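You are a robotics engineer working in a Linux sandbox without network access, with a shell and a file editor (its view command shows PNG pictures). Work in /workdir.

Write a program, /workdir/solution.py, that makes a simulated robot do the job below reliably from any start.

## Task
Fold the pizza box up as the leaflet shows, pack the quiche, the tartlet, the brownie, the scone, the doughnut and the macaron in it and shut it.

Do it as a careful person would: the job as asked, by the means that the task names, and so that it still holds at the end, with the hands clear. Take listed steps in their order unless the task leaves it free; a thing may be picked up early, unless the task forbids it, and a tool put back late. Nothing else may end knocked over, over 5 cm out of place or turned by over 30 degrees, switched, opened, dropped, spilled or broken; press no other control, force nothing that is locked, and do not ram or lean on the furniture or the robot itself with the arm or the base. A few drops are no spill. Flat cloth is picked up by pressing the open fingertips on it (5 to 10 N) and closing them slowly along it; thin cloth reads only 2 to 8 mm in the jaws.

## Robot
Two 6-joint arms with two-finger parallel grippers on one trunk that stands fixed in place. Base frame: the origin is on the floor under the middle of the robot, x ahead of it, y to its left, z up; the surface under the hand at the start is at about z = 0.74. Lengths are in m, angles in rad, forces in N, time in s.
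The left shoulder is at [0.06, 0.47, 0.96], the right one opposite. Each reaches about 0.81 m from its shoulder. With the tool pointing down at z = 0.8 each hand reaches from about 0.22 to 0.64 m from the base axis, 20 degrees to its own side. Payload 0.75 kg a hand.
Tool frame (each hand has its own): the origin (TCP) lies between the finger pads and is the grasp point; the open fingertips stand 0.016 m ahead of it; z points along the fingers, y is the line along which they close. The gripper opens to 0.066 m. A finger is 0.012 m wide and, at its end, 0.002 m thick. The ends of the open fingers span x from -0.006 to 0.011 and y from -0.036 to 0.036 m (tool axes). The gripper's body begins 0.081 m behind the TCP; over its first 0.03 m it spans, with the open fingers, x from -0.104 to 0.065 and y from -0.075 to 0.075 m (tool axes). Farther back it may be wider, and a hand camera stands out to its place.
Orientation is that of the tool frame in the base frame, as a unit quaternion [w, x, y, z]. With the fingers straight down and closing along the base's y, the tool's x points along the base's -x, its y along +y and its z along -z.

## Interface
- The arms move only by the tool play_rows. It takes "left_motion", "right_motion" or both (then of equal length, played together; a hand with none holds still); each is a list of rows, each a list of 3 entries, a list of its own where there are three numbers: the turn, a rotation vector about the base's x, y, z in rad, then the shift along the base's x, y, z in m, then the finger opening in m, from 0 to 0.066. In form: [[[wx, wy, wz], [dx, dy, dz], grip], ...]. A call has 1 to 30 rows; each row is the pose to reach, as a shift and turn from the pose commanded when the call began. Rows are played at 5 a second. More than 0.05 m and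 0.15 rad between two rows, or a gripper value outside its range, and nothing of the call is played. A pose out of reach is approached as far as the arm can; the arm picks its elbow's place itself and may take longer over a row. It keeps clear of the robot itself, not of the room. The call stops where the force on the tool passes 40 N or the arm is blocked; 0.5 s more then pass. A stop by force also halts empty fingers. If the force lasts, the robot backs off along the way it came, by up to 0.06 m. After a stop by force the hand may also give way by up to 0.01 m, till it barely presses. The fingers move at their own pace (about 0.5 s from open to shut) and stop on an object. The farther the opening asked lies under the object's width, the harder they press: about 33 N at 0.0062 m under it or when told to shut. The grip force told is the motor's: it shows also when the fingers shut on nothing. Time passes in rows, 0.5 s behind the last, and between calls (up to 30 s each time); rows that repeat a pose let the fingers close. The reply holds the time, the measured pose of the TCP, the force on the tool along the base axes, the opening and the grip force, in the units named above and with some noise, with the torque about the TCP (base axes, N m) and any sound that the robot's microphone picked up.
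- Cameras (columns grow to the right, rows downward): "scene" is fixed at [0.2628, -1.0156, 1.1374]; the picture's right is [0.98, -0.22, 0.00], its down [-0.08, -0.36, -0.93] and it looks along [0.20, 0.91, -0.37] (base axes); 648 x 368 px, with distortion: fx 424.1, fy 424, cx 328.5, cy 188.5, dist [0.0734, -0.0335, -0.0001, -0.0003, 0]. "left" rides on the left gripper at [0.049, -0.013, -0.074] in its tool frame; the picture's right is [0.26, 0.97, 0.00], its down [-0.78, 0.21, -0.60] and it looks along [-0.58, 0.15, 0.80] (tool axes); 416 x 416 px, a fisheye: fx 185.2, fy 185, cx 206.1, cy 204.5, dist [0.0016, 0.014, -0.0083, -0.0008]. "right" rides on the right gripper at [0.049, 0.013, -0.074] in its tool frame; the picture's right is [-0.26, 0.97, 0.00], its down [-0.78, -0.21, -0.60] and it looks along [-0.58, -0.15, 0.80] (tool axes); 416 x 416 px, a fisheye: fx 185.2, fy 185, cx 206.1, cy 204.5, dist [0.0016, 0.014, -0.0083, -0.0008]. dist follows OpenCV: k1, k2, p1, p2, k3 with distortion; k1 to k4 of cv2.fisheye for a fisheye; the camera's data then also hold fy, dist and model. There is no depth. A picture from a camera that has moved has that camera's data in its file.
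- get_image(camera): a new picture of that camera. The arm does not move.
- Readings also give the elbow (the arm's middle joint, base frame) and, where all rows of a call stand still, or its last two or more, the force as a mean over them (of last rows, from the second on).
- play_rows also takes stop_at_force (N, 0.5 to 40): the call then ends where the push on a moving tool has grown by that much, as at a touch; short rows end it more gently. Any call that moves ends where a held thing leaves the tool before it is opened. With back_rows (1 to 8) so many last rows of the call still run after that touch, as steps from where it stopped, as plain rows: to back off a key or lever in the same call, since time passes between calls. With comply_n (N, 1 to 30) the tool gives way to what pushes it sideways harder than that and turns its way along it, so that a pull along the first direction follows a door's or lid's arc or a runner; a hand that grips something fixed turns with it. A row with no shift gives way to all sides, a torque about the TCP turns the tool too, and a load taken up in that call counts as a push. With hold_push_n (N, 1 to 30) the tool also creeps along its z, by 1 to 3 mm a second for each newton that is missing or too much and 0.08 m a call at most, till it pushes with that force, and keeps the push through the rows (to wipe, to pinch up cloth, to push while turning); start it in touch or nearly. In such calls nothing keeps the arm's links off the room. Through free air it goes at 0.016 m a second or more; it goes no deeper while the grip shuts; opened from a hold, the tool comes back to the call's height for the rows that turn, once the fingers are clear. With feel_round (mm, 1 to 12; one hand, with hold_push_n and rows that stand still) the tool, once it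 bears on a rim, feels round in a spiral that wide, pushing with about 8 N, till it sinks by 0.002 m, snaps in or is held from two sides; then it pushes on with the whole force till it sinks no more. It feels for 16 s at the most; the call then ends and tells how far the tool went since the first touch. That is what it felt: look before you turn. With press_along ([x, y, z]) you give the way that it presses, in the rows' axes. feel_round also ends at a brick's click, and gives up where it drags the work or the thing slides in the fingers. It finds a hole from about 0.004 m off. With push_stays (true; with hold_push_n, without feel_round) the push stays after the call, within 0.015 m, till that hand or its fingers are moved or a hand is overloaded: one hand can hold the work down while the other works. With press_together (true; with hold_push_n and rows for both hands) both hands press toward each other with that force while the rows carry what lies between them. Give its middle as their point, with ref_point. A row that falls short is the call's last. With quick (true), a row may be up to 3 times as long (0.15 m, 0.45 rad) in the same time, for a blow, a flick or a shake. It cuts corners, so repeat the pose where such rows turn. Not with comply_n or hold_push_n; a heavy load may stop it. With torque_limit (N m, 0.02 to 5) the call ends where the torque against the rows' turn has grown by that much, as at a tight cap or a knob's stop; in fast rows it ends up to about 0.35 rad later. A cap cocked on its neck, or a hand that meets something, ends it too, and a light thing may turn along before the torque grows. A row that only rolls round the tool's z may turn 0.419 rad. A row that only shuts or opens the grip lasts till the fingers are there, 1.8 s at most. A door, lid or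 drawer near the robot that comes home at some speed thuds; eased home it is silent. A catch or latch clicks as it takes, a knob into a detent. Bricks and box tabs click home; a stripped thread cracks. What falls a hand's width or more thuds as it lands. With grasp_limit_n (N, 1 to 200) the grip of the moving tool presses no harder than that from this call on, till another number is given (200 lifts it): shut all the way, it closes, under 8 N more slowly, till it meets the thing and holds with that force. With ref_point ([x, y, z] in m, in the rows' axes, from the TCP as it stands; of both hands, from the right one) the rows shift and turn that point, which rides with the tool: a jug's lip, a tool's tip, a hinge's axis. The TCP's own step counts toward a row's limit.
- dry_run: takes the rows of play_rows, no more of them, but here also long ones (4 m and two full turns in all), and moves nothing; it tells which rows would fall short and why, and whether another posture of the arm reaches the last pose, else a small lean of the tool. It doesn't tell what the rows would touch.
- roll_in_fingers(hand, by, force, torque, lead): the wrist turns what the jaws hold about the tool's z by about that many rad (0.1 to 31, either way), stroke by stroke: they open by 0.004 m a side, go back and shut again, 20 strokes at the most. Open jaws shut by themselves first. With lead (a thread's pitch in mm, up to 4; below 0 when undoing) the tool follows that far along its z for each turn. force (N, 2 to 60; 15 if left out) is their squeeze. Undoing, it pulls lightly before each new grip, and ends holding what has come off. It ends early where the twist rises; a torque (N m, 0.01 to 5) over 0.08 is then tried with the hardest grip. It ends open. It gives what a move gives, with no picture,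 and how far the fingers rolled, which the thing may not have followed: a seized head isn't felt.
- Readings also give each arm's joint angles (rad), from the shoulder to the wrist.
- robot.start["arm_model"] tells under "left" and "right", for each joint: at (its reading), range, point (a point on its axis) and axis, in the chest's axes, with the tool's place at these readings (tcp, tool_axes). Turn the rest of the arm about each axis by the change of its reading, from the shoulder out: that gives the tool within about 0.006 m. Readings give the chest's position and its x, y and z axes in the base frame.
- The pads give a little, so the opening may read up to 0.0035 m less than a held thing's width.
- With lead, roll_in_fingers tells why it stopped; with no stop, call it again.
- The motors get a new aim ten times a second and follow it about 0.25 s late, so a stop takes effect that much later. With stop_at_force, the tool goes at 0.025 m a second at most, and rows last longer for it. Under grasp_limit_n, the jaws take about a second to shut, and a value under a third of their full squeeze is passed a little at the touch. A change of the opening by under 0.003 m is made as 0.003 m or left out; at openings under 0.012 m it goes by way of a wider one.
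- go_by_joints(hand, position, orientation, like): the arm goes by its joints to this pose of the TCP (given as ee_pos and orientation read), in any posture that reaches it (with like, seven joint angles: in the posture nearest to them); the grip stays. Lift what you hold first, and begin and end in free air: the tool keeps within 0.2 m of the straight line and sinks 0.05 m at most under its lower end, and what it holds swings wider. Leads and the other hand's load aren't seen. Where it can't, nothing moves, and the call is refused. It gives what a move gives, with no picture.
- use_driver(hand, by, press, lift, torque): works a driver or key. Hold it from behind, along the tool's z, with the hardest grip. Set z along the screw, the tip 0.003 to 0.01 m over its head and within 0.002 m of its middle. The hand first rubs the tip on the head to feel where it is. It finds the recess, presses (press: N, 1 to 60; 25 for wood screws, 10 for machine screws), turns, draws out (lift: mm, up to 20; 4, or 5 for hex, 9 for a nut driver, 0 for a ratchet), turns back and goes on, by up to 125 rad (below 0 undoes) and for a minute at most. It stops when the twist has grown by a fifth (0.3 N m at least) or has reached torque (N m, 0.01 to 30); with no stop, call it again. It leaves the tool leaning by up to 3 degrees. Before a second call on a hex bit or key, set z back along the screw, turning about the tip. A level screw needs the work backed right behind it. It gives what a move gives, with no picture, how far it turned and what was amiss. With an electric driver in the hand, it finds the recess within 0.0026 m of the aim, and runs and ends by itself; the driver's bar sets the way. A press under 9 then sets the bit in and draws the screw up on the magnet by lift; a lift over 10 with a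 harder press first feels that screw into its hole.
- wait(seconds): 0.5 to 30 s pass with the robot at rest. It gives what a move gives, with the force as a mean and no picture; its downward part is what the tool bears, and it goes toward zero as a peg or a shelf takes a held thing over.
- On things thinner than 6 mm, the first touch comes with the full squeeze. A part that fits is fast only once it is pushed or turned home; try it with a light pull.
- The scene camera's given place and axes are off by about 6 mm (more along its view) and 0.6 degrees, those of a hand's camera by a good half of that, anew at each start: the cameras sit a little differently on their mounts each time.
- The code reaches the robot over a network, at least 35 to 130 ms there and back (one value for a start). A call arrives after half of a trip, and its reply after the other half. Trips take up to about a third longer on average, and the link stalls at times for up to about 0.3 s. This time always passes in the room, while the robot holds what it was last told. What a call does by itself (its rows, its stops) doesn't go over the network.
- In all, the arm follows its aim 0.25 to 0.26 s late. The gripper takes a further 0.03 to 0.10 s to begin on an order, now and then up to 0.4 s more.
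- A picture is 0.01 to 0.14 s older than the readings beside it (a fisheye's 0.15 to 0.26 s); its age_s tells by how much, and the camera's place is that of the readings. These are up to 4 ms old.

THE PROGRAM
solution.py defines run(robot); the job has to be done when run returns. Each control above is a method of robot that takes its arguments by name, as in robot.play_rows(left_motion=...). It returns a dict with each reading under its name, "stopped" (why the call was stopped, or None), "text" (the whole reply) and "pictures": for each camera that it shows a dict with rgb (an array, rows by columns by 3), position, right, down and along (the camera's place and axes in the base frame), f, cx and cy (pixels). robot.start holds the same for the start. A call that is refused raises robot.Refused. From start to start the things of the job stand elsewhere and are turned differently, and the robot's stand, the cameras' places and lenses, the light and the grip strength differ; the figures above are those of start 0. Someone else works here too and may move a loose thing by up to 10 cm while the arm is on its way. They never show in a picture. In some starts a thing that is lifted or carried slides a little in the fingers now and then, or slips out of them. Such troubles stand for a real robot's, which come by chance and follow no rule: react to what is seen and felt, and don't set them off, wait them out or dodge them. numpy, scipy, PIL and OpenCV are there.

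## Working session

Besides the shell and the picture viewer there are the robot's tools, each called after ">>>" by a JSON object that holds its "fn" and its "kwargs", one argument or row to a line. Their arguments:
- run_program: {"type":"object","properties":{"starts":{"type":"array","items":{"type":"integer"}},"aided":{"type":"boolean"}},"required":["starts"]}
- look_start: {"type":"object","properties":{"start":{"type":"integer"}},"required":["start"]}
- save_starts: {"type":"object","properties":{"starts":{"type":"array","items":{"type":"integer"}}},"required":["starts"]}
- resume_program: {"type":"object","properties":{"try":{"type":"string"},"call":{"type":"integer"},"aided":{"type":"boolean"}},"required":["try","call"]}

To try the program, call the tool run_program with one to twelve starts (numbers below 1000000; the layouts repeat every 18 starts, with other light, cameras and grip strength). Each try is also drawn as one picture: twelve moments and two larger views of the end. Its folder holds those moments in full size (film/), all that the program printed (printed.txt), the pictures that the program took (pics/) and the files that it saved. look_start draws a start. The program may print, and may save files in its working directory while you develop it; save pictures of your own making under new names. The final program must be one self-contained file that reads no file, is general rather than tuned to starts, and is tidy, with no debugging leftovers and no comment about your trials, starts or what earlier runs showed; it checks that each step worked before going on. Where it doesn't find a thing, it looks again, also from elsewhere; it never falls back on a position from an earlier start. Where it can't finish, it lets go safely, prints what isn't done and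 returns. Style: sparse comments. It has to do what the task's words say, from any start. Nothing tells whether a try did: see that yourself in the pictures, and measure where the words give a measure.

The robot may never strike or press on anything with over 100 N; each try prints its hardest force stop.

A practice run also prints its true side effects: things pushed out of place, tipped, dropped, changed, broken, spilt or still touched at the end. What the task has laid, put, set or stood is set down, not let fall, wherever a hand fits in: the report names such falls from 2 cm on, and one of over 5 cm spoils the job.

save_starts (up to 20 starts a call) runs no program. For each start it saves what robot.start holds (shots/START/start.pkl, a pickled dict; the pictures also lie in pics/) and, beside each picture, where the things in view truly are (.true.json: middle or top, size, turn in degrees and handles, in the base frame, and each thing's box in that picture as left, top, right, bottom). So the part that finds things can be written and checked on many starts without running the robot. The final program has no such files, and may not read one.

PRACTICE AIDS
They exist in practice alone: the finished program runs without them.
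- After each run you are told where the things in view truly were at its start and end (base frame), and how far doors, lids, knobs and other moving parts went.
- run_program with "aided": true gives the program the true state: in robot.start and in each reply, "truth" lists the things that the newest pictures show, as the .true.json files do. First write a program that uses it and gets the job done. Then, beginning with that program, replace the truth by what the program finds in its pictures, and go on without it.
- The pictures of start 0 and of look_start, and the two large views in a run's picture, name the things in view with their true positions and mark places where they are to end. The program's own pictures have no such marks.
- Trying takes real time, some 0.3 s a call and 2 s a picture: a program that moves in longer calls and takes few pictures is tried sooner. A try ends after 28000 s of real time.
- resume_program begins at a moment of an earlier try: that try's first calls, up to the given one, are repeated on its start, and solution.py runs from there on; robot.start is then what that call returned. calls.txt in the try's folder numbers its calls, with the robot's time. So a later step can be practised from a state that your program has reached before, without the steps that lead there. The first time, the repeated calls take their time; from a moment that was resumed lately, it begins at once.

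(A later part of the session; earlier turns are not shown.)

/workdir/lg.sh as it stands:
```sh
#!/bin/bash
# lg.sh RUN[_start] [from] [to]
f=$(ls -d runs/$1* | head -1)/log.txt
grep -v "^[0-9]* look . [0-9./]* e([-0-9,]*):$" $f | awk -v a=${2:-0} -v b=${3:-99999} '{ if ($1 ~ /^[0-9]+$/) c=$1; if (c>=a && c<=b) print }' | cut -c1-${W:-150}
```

```bash
cd /workdir && ./lg.sh 059 | head -110
```

```text
  wall (218, -4.0, 16.0, 7.0) (147, -3.0, 51.0, 30.0)
271 look l 0.92/223 e(5,5,1) [top~16 lead -1 !] [inner~7 lead -1]: s-=80 fe+=88 fe-=88 be-=88 top=8 inner=7 box(388,-226,742,1,t0)
271 == front wall:
  chose right side- -1 0.0 cost 0.00 strain 0.00
276 look r 0.91/95 e(1,6,1) [top~16 !]: be+=88
280 put at [ 0.393 -0.17   0.   ]: s+=85 box(391,-177,742,-1,t0) r(-1,-0,2) w40 g0 F(1,-1,-2)
  chose left -1 -0.6 -0.02 cost 1.53 strain 0.86
  chose right [ 0.   -0.07] 0.2 cost 0.81 strain 0.06
289 pinned: r(-1,0,1) w0 g18 F(-2,-0,20)
292 look l 0.89/145 e(-0,4,0) [top~15 !]:
296 step (w66): l(0,2,-2) w66 g0 F(-2,4,1)
297 step (w66): top=12 inner=11 l(3,5,-3) w66 g0 F(-2,6,2)
298 step (w66): front=9 top=16 inner=14 l(4,3,-3) w66 g0 F(2,1,-2)
299 step (w66): front=19 top=19 inner=17 l(4,6,-3) w66 g0 F(0,1,-4)
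300 step (w66): front=32 l(4,4,-2) w66 g0 F(1,1,-3)
301 step (w66): front=46 top=22 inner=19 l(5,3,1) w66 g1 F(-2,6,2)
302 step (w66): front=61 l(5,2,2) w66 g0 F(1,6,2)
303 step (w66): front=73 l(3,1,1) w66 g0 F(0,6,2)
304 step (w66): fe-=93 front=91 l(-6,-0,-4) w66 g0 F(-2,8,3)
305 step (w66): fe-=102 top=27 inner=22 l(-6,-0,-3) w66 g0 F(-4,9,4)
306 step (w66): fe-=123 front=95 top=32 l(-5,-2,0) w66 g0 F(-3,8,6)
307 step (w66): top=47 l(-5,-4,1) w66 g0 F(-3,5,6)
308 step (w66): top=53 l(-5,-4,5) w66 g0 F(-5,6,10)
309 step (w66): s-=78 l(-7,-6,11) w66 g0 F(-8,7,14)
  wall (150, 53.0, 27.0, 21.0) (116, 52.0, 55.0, 36.0)
318 look l 0.78/169 e(4,8,-0) [front~53 lead -1] [top~27 lead -1] [inner~21 lead -1 !]: fe-=88 front=54 top=30 inner=10
318 == front wall:
  chose right side- -1 0.0 cost 0.00 strain 0.00
323 look r 0.79/88 e(2,8,0) [inner~20 !]:
327 put at [ 0.395 -0.141  0.   ]: s-=80 box(394,-149,742,-1,t0) r(-1,1,-1) w40 g0 F(0,-1,-1)
328 look r 0.81/97 e(1,6,1) [inner~20 !]:
  chose left 1 -0.1 -0.02 cost 0.85 strain 0.67
  chose right [ 0.   -0.07] 0.2 cost 0.10 strain 0.00
333 look r 0.70/63 e(1,9,1): s+=79
337 pinned: r(-0,-1,1) w0 g20 F(-2,-2,24)
340 look l 0.95/151 e(4,4,2) [top~25 !] [inner~17 !]:
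342 step (w47): l(-0,-0,-2) w46 g0 F(-1,2,1)
343 step (w46): front=64 l(-0,1,-1) w46 g0 F(-1,2,1)
344 step (w46): front=73 l(-0,-0,-1) w46 g0 F(-2,3,1)
345 step (w46): front=81 l(-0,1,-1) w46 g0 F(-2,3,0)
346 step (w45): fe+=92 fe-=92 front=88 top=34 l(-0,0,-1) w46 g0 F(-2,4,2)
347 step (w44): fe+=96 fe-=96 front=90 top=39 inner=13 l(-0,-1,-1) w43 g0 F(-1,2,3)
348 step (w42): fe+=98 fe-=97 top=42 inner=15 l(-1,0,1) w43 g1 F(-1,3,5)
349 step (w41): inner=20 l(2,-0,4) w40 g2 F(-1,3,6)
350 step (w39): inner=30 l(2,-0,5) w40 g0 F(-3,7,11)
351 step (w37): inner=47 l(1,-1,4) w37 g0 F(-4,8,11)
352 step (w35): top=44 inner=50 l(1,-3,7) w34 g0 F(-3,8,13)
353 step (w32): fe+=96 top=40 inner=64 l(1,-4,8) w32 g1 F(-4,8,14)
354 step (w29): fe+=93 fe-=93 top=48 inner=84 l(1,-3,-1) w29 g2 F(0,2,9)
355 step (w25): fe+=89 fe-=89 front=88 top=51 inner=93 l(1,-1,-1) w24 g2 F(0,2,7)
356 turned: top=47 inner=100 l(-18,11,10) w34 g4 F(1,-5,5)
357 closed: inner=114 box(393,-144,741,-1,t0) l(-21,1,12) w12 g18 F(1,-10,2)
358 rock -0.06: front=90 top=52 inner=123 l(-16,2,13) w9 g33 F(-8,7,15)
359 rock 0: box(399,-151,741,-3,t0) l(-9,-1,12) w8 g33 F(-8,10,17)
360 rock 0.06: l(-9,-2,12) w9 g33 F(-4,4,10)
361 rock 0.12: top=49 l(-9,-2,12) w9 g33 F(-4,4,10)
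362 rock 0: top=55 l(-6,-3,12) w8 g33 F(-7,12,13)
  wall (147, 56.0, 59.0, 42.0) (131, 55.0, 22.0, 17.0)
371 look l 0.59/218 e(7,8,1) [front~56 lead -1] [top~59 lead -1 !] [inner~42 lead -1 !]: s+=86 fe-=86 front=55 top=30 inner=71
371 == front wall:
  chose left 1 -0.2 -0.02 cost 1.09 strain 0.82
  chose right [ 0.   -0.07] 0.2 cost 0.10 strain 0.00
378 look r 0.76/74 e(4,9,1) [inner~41 !]:
381 pinned: r(-0,-1,1) w0 g6 F(-4,-3,19)
384 look l 0.91/166 e(5,5,2) [top~56 !] [inner~44 !]:
386 step (w39): l(2,1,0) w39 g0 F(-1,1,2)
387 step (w38): front=61 inner=74 l(2,1,-0) w39 g0 F(-0,3,2)
388 step (w37): fe-=88 front=75 inner=71 l(1,-2,2) w36 g1 F(-1,4,2)
389 step (w36): fe-=98 front=82 l(2,-2,3) w36 g1 F(-1,4,4)
390 step (w36): fe-=105 front=87 l(1,-2,5) w36 g1 F(-0,3,4)
391 step (w35): fe-=107 front=89 inner=73 l(1,-4,6) w34 g3 F(-0,1,8)
392 step (w32): fe-=89 top=40 inner=102 l(-2,3,-7) w32 g1 F(-1,2,3)
393 step (w29): l(-4,-1,-4) w29 g0 F(-2,3,2)
394 step (w25): inner=106 l(-5,-2,-1) w24 g1 F(-2,4,2)
395 turned: top=43 inner=115 l(-11,12,6) w34 g2 F(1,-2,2)
396 closed: top=52 inner=122 box(399,-145,742,-3,t0) l(-15,1,3) w11 g13 F(2,-9,-4)
397 rock -0.06: front=91 top=57 box(402,-148,741,-5,t0) l(-8,0,4) w8 g24 F(-5,4,7)
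398 rock 0: l(-8,1,3) w8 g24 F(-2,0,4)
399 rock 0.06: l(-7,1,3) w9 g26 F(-1,-1,4)
400 rock 0.12: l(-7,1,2) w10 g28 F(-1,-0,4)
401 rock 0: top=59 inner=121 l(-5,1,3) w8 g23 F(-5,8,5)
  wall (147, 55.0, 58.0, 44.0) (136, 57.0, 24.0, 18.0)
410 look l 0.67/224 e(5,7,1) [front~55 lead -1] [top~58 lead -1 !] [inner~44 lead -1 !]: fe-=87 front=55 top=32 inner=72
410 == front wall:
  chose right side- -1 0.0 cost 0.00 strain 0.00
415 look r 0.85/88 e(4,6,1) [top~55 !] [inner~47 !]:
419 put at [ 0.395 -0.141  0.   ]: box(390,-147,742,-2,t0) r(-2,1,-2) w40 g0 F(-1,-0,-2)
420 look r 0.83/104 e(5,5,1) [top~54 !] [inner~48 !]:
  chose left 1 -0.2 0 cost 1.06 strain 0.86
  chose right [ 0.   -0.07] 0.2 cost 0.10 strain 0.00
425 look r 0.63/96 e(3,6,1) [inner~49 !]:
427 pinned: r(-1,-1,0) w0 g20 F(-4,-4,20)
430 look l 0.91/119 e(3,4,1) [top~53 !] [inner~50 !]:
432 step (w38): l(0,0,1) w38 g0 F(-1,2,2)
433 step (w37): front=60 inner=74 box(393,-145,741,-2,t0) l(1,1,1) w38 g1 F(-1,4,2)
434 step (w36): fe-=95 front=75 top=31 inner=72 l(1,-1,3) w36 g0 F(-1,5,2)
435 step (w35): fe-=104 front=82 l(2,-1,4) w35 g1 F(1,3,3)
436 step (w35): fe-=114 front=89 top=28 inner=75 l(1,-1,4) w35 g1 F(1,1,5)
437 step (w35): fe+=93 fe-=117 front=91 top=30 l(1,-2,5) w35 g1 F(-2,2,9)
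438 step (w32): fe+=105 l(1,-4,9) w32 g6 F(-2,5,14)
439 step (w29): l(1,-5,12) w31 g6 F(-2,6,16)
440 step (w25): fe+=99 fe-=110 top=26 inner=92 l(1,-5,12) w28 g7 F(-4,7,20)
441 turned: fe+=90 fe-=90 top=44 inner=114 l(-10,14,7) w35 g2 F(-0,-1,1)
442 closed: top=47 inner=122 box(392,-140,741,-1,t0) l(-11,1,12) w11 g15 F(-1,-4,4)
443 rock -0.06: top=50 box(396,-144,741,-3,t0) l(-3,-0,13) w9 g27 F(-6,7,13)
444 rock 0: l(-2,-0,12) w9 g26 F(-3,3,9)
445 rock 0.06: l(-2,-0,12) w9 g26 F(-3,4,9)
446 rock 0.12: l(-2,-1,12) w9 g27 F(-3,3,9)
447 rock 0: top=56 l(-1,-2,12) w8 g24 F(-6,9,10)
  wall (146, 56.0, 58.0, 45.0) (131, 54.0, 40.0, 30.0)
```

```bash
cd /workdir && ls && wc -l src/*.py && cat mk.py && cat lg.sh && cat ed.py
```

```text
__pycache__
an1.py
an10.py
an11.py
an12.py
an2.py
an3.py
an4.py
an5.py
an6.py
an7.py
an8.py
an9.py
core.py
dv.py
ed.py
fit0.pkl
fit0.py
fit1.pkl
fit1.py
geo.py
kin.py
lay.py
lg.sh
lib.py
map1.py
mk.py
pics
runs
shots
solution.py
src
start0
t1.py
t10.py
t11.py
t12.py
t13.py
t14.py
t15.py
t16.py
t17.py
t18.py
t19.py
t2.py
t3.py
t4.py
t5.py
t6.py
t7.py
t8.py
t9.py
v
   265 src/arm.py
   129 src/arm_v1.py
   198 src/arm_v2.py
   169 src/base.py
    75 src/dev.py
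    54 src/devlog.py
    11 src/e10.py
    22 src/e11.py
     7 src/e12.py
    23 src/e13.py
    20 src/e14.py
    18 src/e15.py
    24 src/e16.py
     6 src/e17.py
    13 src/e18.py
     9 src/e19.py
     6 src/e20.py
     9 src/e21.py
    26 src/e22.py
    16 src/e23.py
    13 src/e24.py
    13 src/e25.py
    16 src/e26.py
     6 src/e27.py
    16 src/e28.py
    20 src/e29.py
     7 src/e30.py
     6 src/e31.py
    37 src/e32.py
    47 src/exp1.py
    45 src/exp2.py
    26 src/exp3.py
    26 src/exp4.py
    33 src/exp5.py
    29 src/exp6.py
    70 src/exp7.py
    73 src/exp8.py
    25 src/exp9.py
   121 src/f1.py
    75 src/f2.py
     7 src/f3.py
    92 src/f4.py
   113 src/f5.py
   160 src/f6.py
   207 src/fold.py
    59 src/food.py
   198 src/job.py
     5 src/main.py
   106 src/model.py
   448 src/track.py
   273 src/track_v1.py
   395 src/track_v2.py
   262 src/work.py
    25 src/x1.py
  4154 total
#!/usr/bin/env python3
import sys,glob,pickle,base64,py_compile
args=sys.argv[1:]; res=None
if '-r' in args:
    i=args.index('-r'); run,call=args[i+1],int(args[i+2]); del args[i:i+3]
    d=glob.glob(f'/workdir/runs/{run}*')[0]
    first,st=pickle.load(open(d+'/states.pkl','rb'))
    res=base64.b64encode(pickle.dumps((call,st[call]))).decode(); print(d)
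src=''.join(open(f'/workdir/src/{n}.py').read() for n in ['base','model','track','food','arm','work','fold','job','devlog','dev']+args)
open('/workdir/solution.py','w').write(src+f'\n\nRESUME = {res!r}\n')
py_compile.compile('/workdir/solution.py',doraise=True)
#!/bin/bash
# lg.sh RUN[_start] [from] [to]
f=$(ls -d runs/$1* | head -1)/log.txt
grep -v "^[0-9]* look . [0-9./]* e([-0-9,]*):$" $f | awk -v a=${2:-0} -v b=${3:-99999} '{ if ($1 ~ /^[0-9]+$/) c=$1; if (c>=a && c<=b) print }' | cut -c1-${W:-150}
def sub(path, old, new, count=1):
    path = f'/workdir/src/{path}.py'
    s = open(path).read()
    assert old in s, (path, old)
    open(path, 'w').write(s.replace(old, new, count))
```

```bash
cd /workdir && cat src/base.py src/model.py
```

```text
import re
from contextlib import suppress
from functools import partial
from itertools import product

import numpy as np
import cv2
from scipy.spatial.transform import Rotation as Rot

HANDS = ('left', 'right')
SIGN = {'left': -1.0, 'right': 1.0}
SHOULDER = {'left': np.array([0.06, 0.47, 0.96]), 'right': np.array([0.06, -0.47, 0.96])}
UPPER, BEND, FORE, HAND = 0.3059, np.arctan2(0.06, 0.3), 0.3, 0.1997
Q_LOW = np.array([-3.05, -1.81, 0.04, -3.05, -1.83, -3.05])
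Q_HIGH = np.array([3.05, 1.22, 3.10, 3.05, 2.19, 3.05])
EX, EY, EZ = np.eye(3)


def vec(*a):
    return np.array(a, float)


def unit(v):
    v = np.asarray(v, float)
    return v / np.linalg.norm(v)


def rotv(w):
    return Rot.from_rotvec(w).as_matrix()


def logr(R):
    return Rot.from_matrix(R).as_rotvec()


def rx(a):
    c, s = np.cos(a), np.sin(a)
    return np.array([[1, 0, 0], [0, c, -s], [0, s, c]])


def ry(a):
    c, s = np.cos(a), np.sin(a)
    return np.array([[c, 0, s], [0, 1, 0], [-s, 0, c]])


def rz(a):
    c, s = np.cos(a), np.sin(a)
    return np.array([[c, -s, 0], [s, c, 0], [0, 0, 1]])


def frame(R=np.eye(3), p=(0, 0, 0)):
    T = np.eye(4)
    T[:3, :3], T[:3, 3] = R, p
    return T


def inv(T):
    return frame(T[:3, :3].T, -T[:3, :3].T @ T[:3, 3])


def apply(T, P):
    return np.asarray(P, float) @ T[:3, :3].T + T[:3, 3]


def wrap(a):
    return (a + np.pi) % (2 * np.pi) - np.pi


def blend(A, B, t):
    return frame(rotv(t * logr(B[:3, :3] @ A[:3, :3].T)) @ A[:3, :3], A[:3, 3] + t * (B[:3, 3] - A[:3, 3]))


def chain(hand, q):
    """Tool pose, and a point on and the direction of each joint's axis."""
    s = SIGN[hand]
    R0 = rz(s * q[0])
    p0 = SHOULDER[hand]
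    p2 = p0 + R0 @ ry(q[1] + BEND) @ EZ * UPPER
    R2 = R0 @ ry(q[1] + q[2] - np.pi / 2)
    p4 = p2 + R2[:, 0] * FORE
    R3 = R2 @ rx(s * q[3])
    R4 = R3 @ ry(q[4])
    T = frame(R4 @ rx(s * q[5]) @ ry(np.pi / 2), p4 + R4[:, 0] * HAND)
    axes = np.array([s * EZ, R0[:, 1], R0[:, 1], s * R2[:, 0], R3[:, 1], s * R4[:, 0]])
    return T, np.array([p0, p0, p2, p4, p4, p4]), axes


def fk(hand, q):
    return chain(hand, q)[0]


def jacobian(hand, q, point=None):
    T, P, A = chain(hand, q)
    return np.vstack([np.cross(A, (T[:3, 3] if point is None else point) - P).T, A.T])


def stretch(hand, T):
    return np.linalg.norm(T[:3, 3] - HAND * T[:3, 2] - SHOULDER[hand])


def ik(hand, T, near=None):
    s = SIGN[hand]
    w = T[:3, 3] - HAND * T[:3, 2] - SHOULDER[hand]
    d = min(np.linalg.norm(w), UPPER + FORE - 1e-4)
    yaw = np.arctan2(w[1], w[0])
    lean = np.arctan2(np.hypot(w[0], w[1]), w[2])
    q1 = lean - np.arccos((UPPER**2 + d * d - FORE**2) / (2 * UPPER * d)) - BEND
    q2 = np.pi - np.arccos((UPPER**2 + FORE**2 - d * d) / (2 * UPPER * FORE)) + BEND
    M = (rz(yaw) @ ry(q1 + q2 - np.pi / 2)).T @ T[:3, :3] @ ry(-np.pi / 2)
    a, b, c = np.arctan2(M[1, 0], -M[2, 0]), np.arccos(np.clip(M[0, 0], -1, 1)), np.arctan2(M[0, 1], M[0, 2])
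    if near is not None and abs(s * a - near[3]) > abs(s * wrap(a + np.pi) - near[3]):
        a, b, c = wrap(a + np.pi), -b, wrap(c + np.pi)
    q = np.array([s * yaw, q1, q2, s * a, b, s * c])
    if near is not None:
        q[5] = near[5] + wrap(q[5] - near[5])
    return q


def rays(cam, uv):
    """Unit rays of pixels, in the camera's axes."""
    x = (np.asarray(uv, float).reshape(-1, 2) - [cam['cx'], cam['cy']]) / [cam['f'], cam['fy']]
    k = cam['dist']
    if cam['model'] == 'fisheye':
        td = np.linalg.norm(x, axis=1)
        t = td.copy()
        for _ in range(8):
            t = td / (1 + k[0] * t**2 + k[1] * t**4 + k[2] * t**6 + k[3] * t**8)
        return np.c_[x * (np.sin(t) / np.maximum(td, 1e-9))[:, None], np.cos(t)]
    p = cv2.undistortPoints(x[:, None], np.eye(3), np.array(k, float))[:, 0]
    d = np.c_[p, np.ones(len(p))]
    return d / np.linalg.norm(d, axis=1)[:, None]


def pixels(cam, q):
    """Pixels of points given in the camera's axes."""
    k = cam['dist']
    if cam['model'] == 'fisheye':
        r = np.hypot(q[:, 0], q[:, 1])
        t = np.minimum(np.arctan2(r, q[:, 2]), 1.45)
        td = t * (1 + k[0] * t**2 + k[1] * t**4 + k[2] * t**6 + k[3] * t**8)
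        x = q[:, :2] * (td / np.maximum(r, 1e-12))[:, None]
    else:
        x = q[:, :2] / np.maximum(q[:, 2:], 1e-3)
        r2 = np.minimum((x**2).sum(1), 1.5)
        a, b = x[:, 0], x[:, 1]
        s = 1 + k[0] * r2 + k[1] * r2**2 + k[4] * r2**3
        x = np.c_[a * s + 2 * k[2] * a * b + k[3] * (r2 + 2 * a * a), b * s + k[2] * (r2 + 2 * b * b) + 2 * k[3] * a * b]
    return x * [cam['f'], cam['fy']] + [cam['cx'], cam['cy']]


def camera_frame(cam):
    M = np.array([cam['right'], cam['down'], cam['along']], float).T
    return frame(Rot.from_matrix(M).as_matrix(), cam['position'])


def tool_frame(reply, hand):
    w, x, y, z = reply[hand + '_orientation']
    return frame(Rot.from_quat([x, y, z, w]).as_matrix(), reply[hand + '_ee_pos'])


def joints(reply, hand):
    return np.delete(np.array(reply[hand + '_joint angles'], float), 2)


def aim(along, camera_side):
    """Tool axes from the way the fingers point and the side that the camera is on."""
    z = unit(along)
    x = unit(camera_side - z * np.dot(camera_side, z))
    return np.array([x, np.cross(z, x), z]).T


# The box's own frame: x toward its left side, y toward its front, z up from the middle of the card.
TABLE, CARD = 0.74, 0.003


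def make_panels():
    def mirrored(points):
        return points + [(-x, y) for x, y in points[::-1]]

    panels = {'base': (None, (0, 0), (1, 0), mirrored([(.0965, -.1015), (.0965, .1015)]))}
    for name, parent, at, way, half in [
            ('front', 'base', .1015, 1, [(.098, .1015), (.098, .1515)]),
            ('top', 'front', .1515, 1, [(.094, .1515), (.094, .1585)]),
            ('inner', 'top', .1585, 1, [(.0935, .1585), (.091, .2058)]),
            ('back', 'base', -.1015, -1, [(.097, -.1515), (.097, -.1015)]),
            ('lid', 'back', -.1515, -1, [(.092, -.345), (.092, -.1515)]),
            ('flap', 'lid', -.345, -1, [(.075, -.3866), (.0874, -.345)])]:
        panels[name] = (parent, (0, at), (0, way), mirrored(half))
    for s, tag in ((1, '+'), (-1, '-')):
        for name, parent, at, way, shape in [
                ('side', 'base', (.0965, 0), (1, 0), [(.0965, -.098), (.1461, -.098), (.1461, .098), (.0965, .098)]),
                ('front ear', 'side' + tag, (.12, .098), (0, 1),
                 [(.0998, .098), (.1461, .098), (.1461, .1325), (.1349, .1575), (.0998, .1575)]),
                ('back ear', 'side' + tag, (.12, -.098), (0, -1),
                 [(.0995, -.1551), (.1344, -.1551), (.1443, -.1351), (.1443, -.098), (.0995, -.098)]),
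                ('wing', 'lid', (.092, -.25), (1, 0),
                 [(.092, -.3384), (.1338, -.3217), (.1338, -.2024), (.1162, -.172), (.1, -.1587), (.092, -.155)])]:
            panels[name + tag] = (parent, (s * at[0], at[1]), (s * way[0], way[1]), [(s * x, y) for x, y in shape[::s]])
    return panels


PANELS = make_panels()
NAMES = list(PANELS)
HINGES = NAMES[1:]
WALL = ('front', 'top', 'inner')
CUT, HOLE, FOLD = range(3)


def lineage(name):
    return [] if name == 'base' else lineage(PANELS[name][0]) + [name]


def make_marks():
    """Points along every edge and crease: panel, kind, hinge, place, outward direction."""
    marks = []

    def add(name, kind, hinge, a, b):
        a, b = vec(*a, 0), vec(*b, 0)
        n = max(1, int(np.linalg.norm(b - a) / 0.005))
        for t in (np.arange(n) + 0.5) / n:
            marks.append((NAMES.index(name), kind, hinge, a + t * (b - a), np.cross(unit(b - a), EZ)))

    for name, (_, _, _, shape) in PANELS.items():
        near = [n for n in HINGES if n == name or PANELS[n][0] == name]
        for a, b in zip(shape, shape[1:] + shape[:1]):
            on = [n for n in near if all(abs(np.dot(np.subtract(p, PANELS[n][1]), PANELS[n][2])) < 1e-4 for p in (a, b))]
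            if on:
                add(name, FOLD, NAMES.index(on[0]), a, b)
            elif name == 'inner' and a[1] == b[1]:
                for x0, x1, y in ((.091, .073, .2058), (.068, .038, .2087), (.033, -.033, .2058),
                                  (-.038, -.068, .2087), (-.073, -.091, .2058)):
                    add(name, CUT, 0, (x0, y), (x1, y))
            else:
                add(name, CUT, 0, a, b)
    for x0, x1 in ((.035, .0715), (-.0715, -.035)):
        slot = [(x0, .092), (x0, .0973), (x1, .0973), (x1, .092)]
        for a, b in zip(slot, slot[1:] + slot[:1]):
            add('base', HOLE, 0, a, b)
    return [np.array(column) for column in zip(*marks)]


MARK_PANEL, MARK_KIND, MARK_HINGE, MARK_AT, MARK_OUT = make_marks()
MOVED_BY = np.array([[h in lineage(n) for h in HINGES] for n in NAMES])


def panel_frames(box, angles):
    """For each panel, the transform from its place in the flat blank to its place in the room."""
    frames = {'base': box}
    for name in HINGES:
        parent, at, way, _ = PANELS[name]
        R = rotv(np.cross(vec(*way, 0), EZ) * angles[name])
        frames[name] = frames[parent] @ frame(R, vec(*at, 0) - R @ vec(*at, 0))
    return frames


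def first_hit(frames, eye, directions, skip=None):
    """Distance along each ray to the nearest panel."""
    best = np.full(len(directions), np.inf)
    for k, name in enumerate(NAMES):
        R = frames[name][:3, :3]
        o, d = (eye - frames[name][:3, 3]) @ R, directions @ R
        t = -o[2] / np.where(np.abs(d[:, 2]) < 1e-9, 1e-9, d[:, 2])
        inside = (t > 0) & (beyond(o[:2] + d[:, :2] * t[:, None], PANELS[name][3]) < 0)
        if skip is not None:
            inside &= skip != k
        best[inside] = np.minimum(best, t)[inside]
    return best


def beyond(points, shape):
    """How far points lie outside a convex outline."""
    shape = np.array(shape)
    out = (np.roll(shape, -1, 0) - shape) @ [[0, -1], [1, 0]]
    out = out / np.linalg.norm(out, axis=1)[:, None]
    return (points[:, :2] @ out.T - (shape * out).sum(1)).max(1)
```

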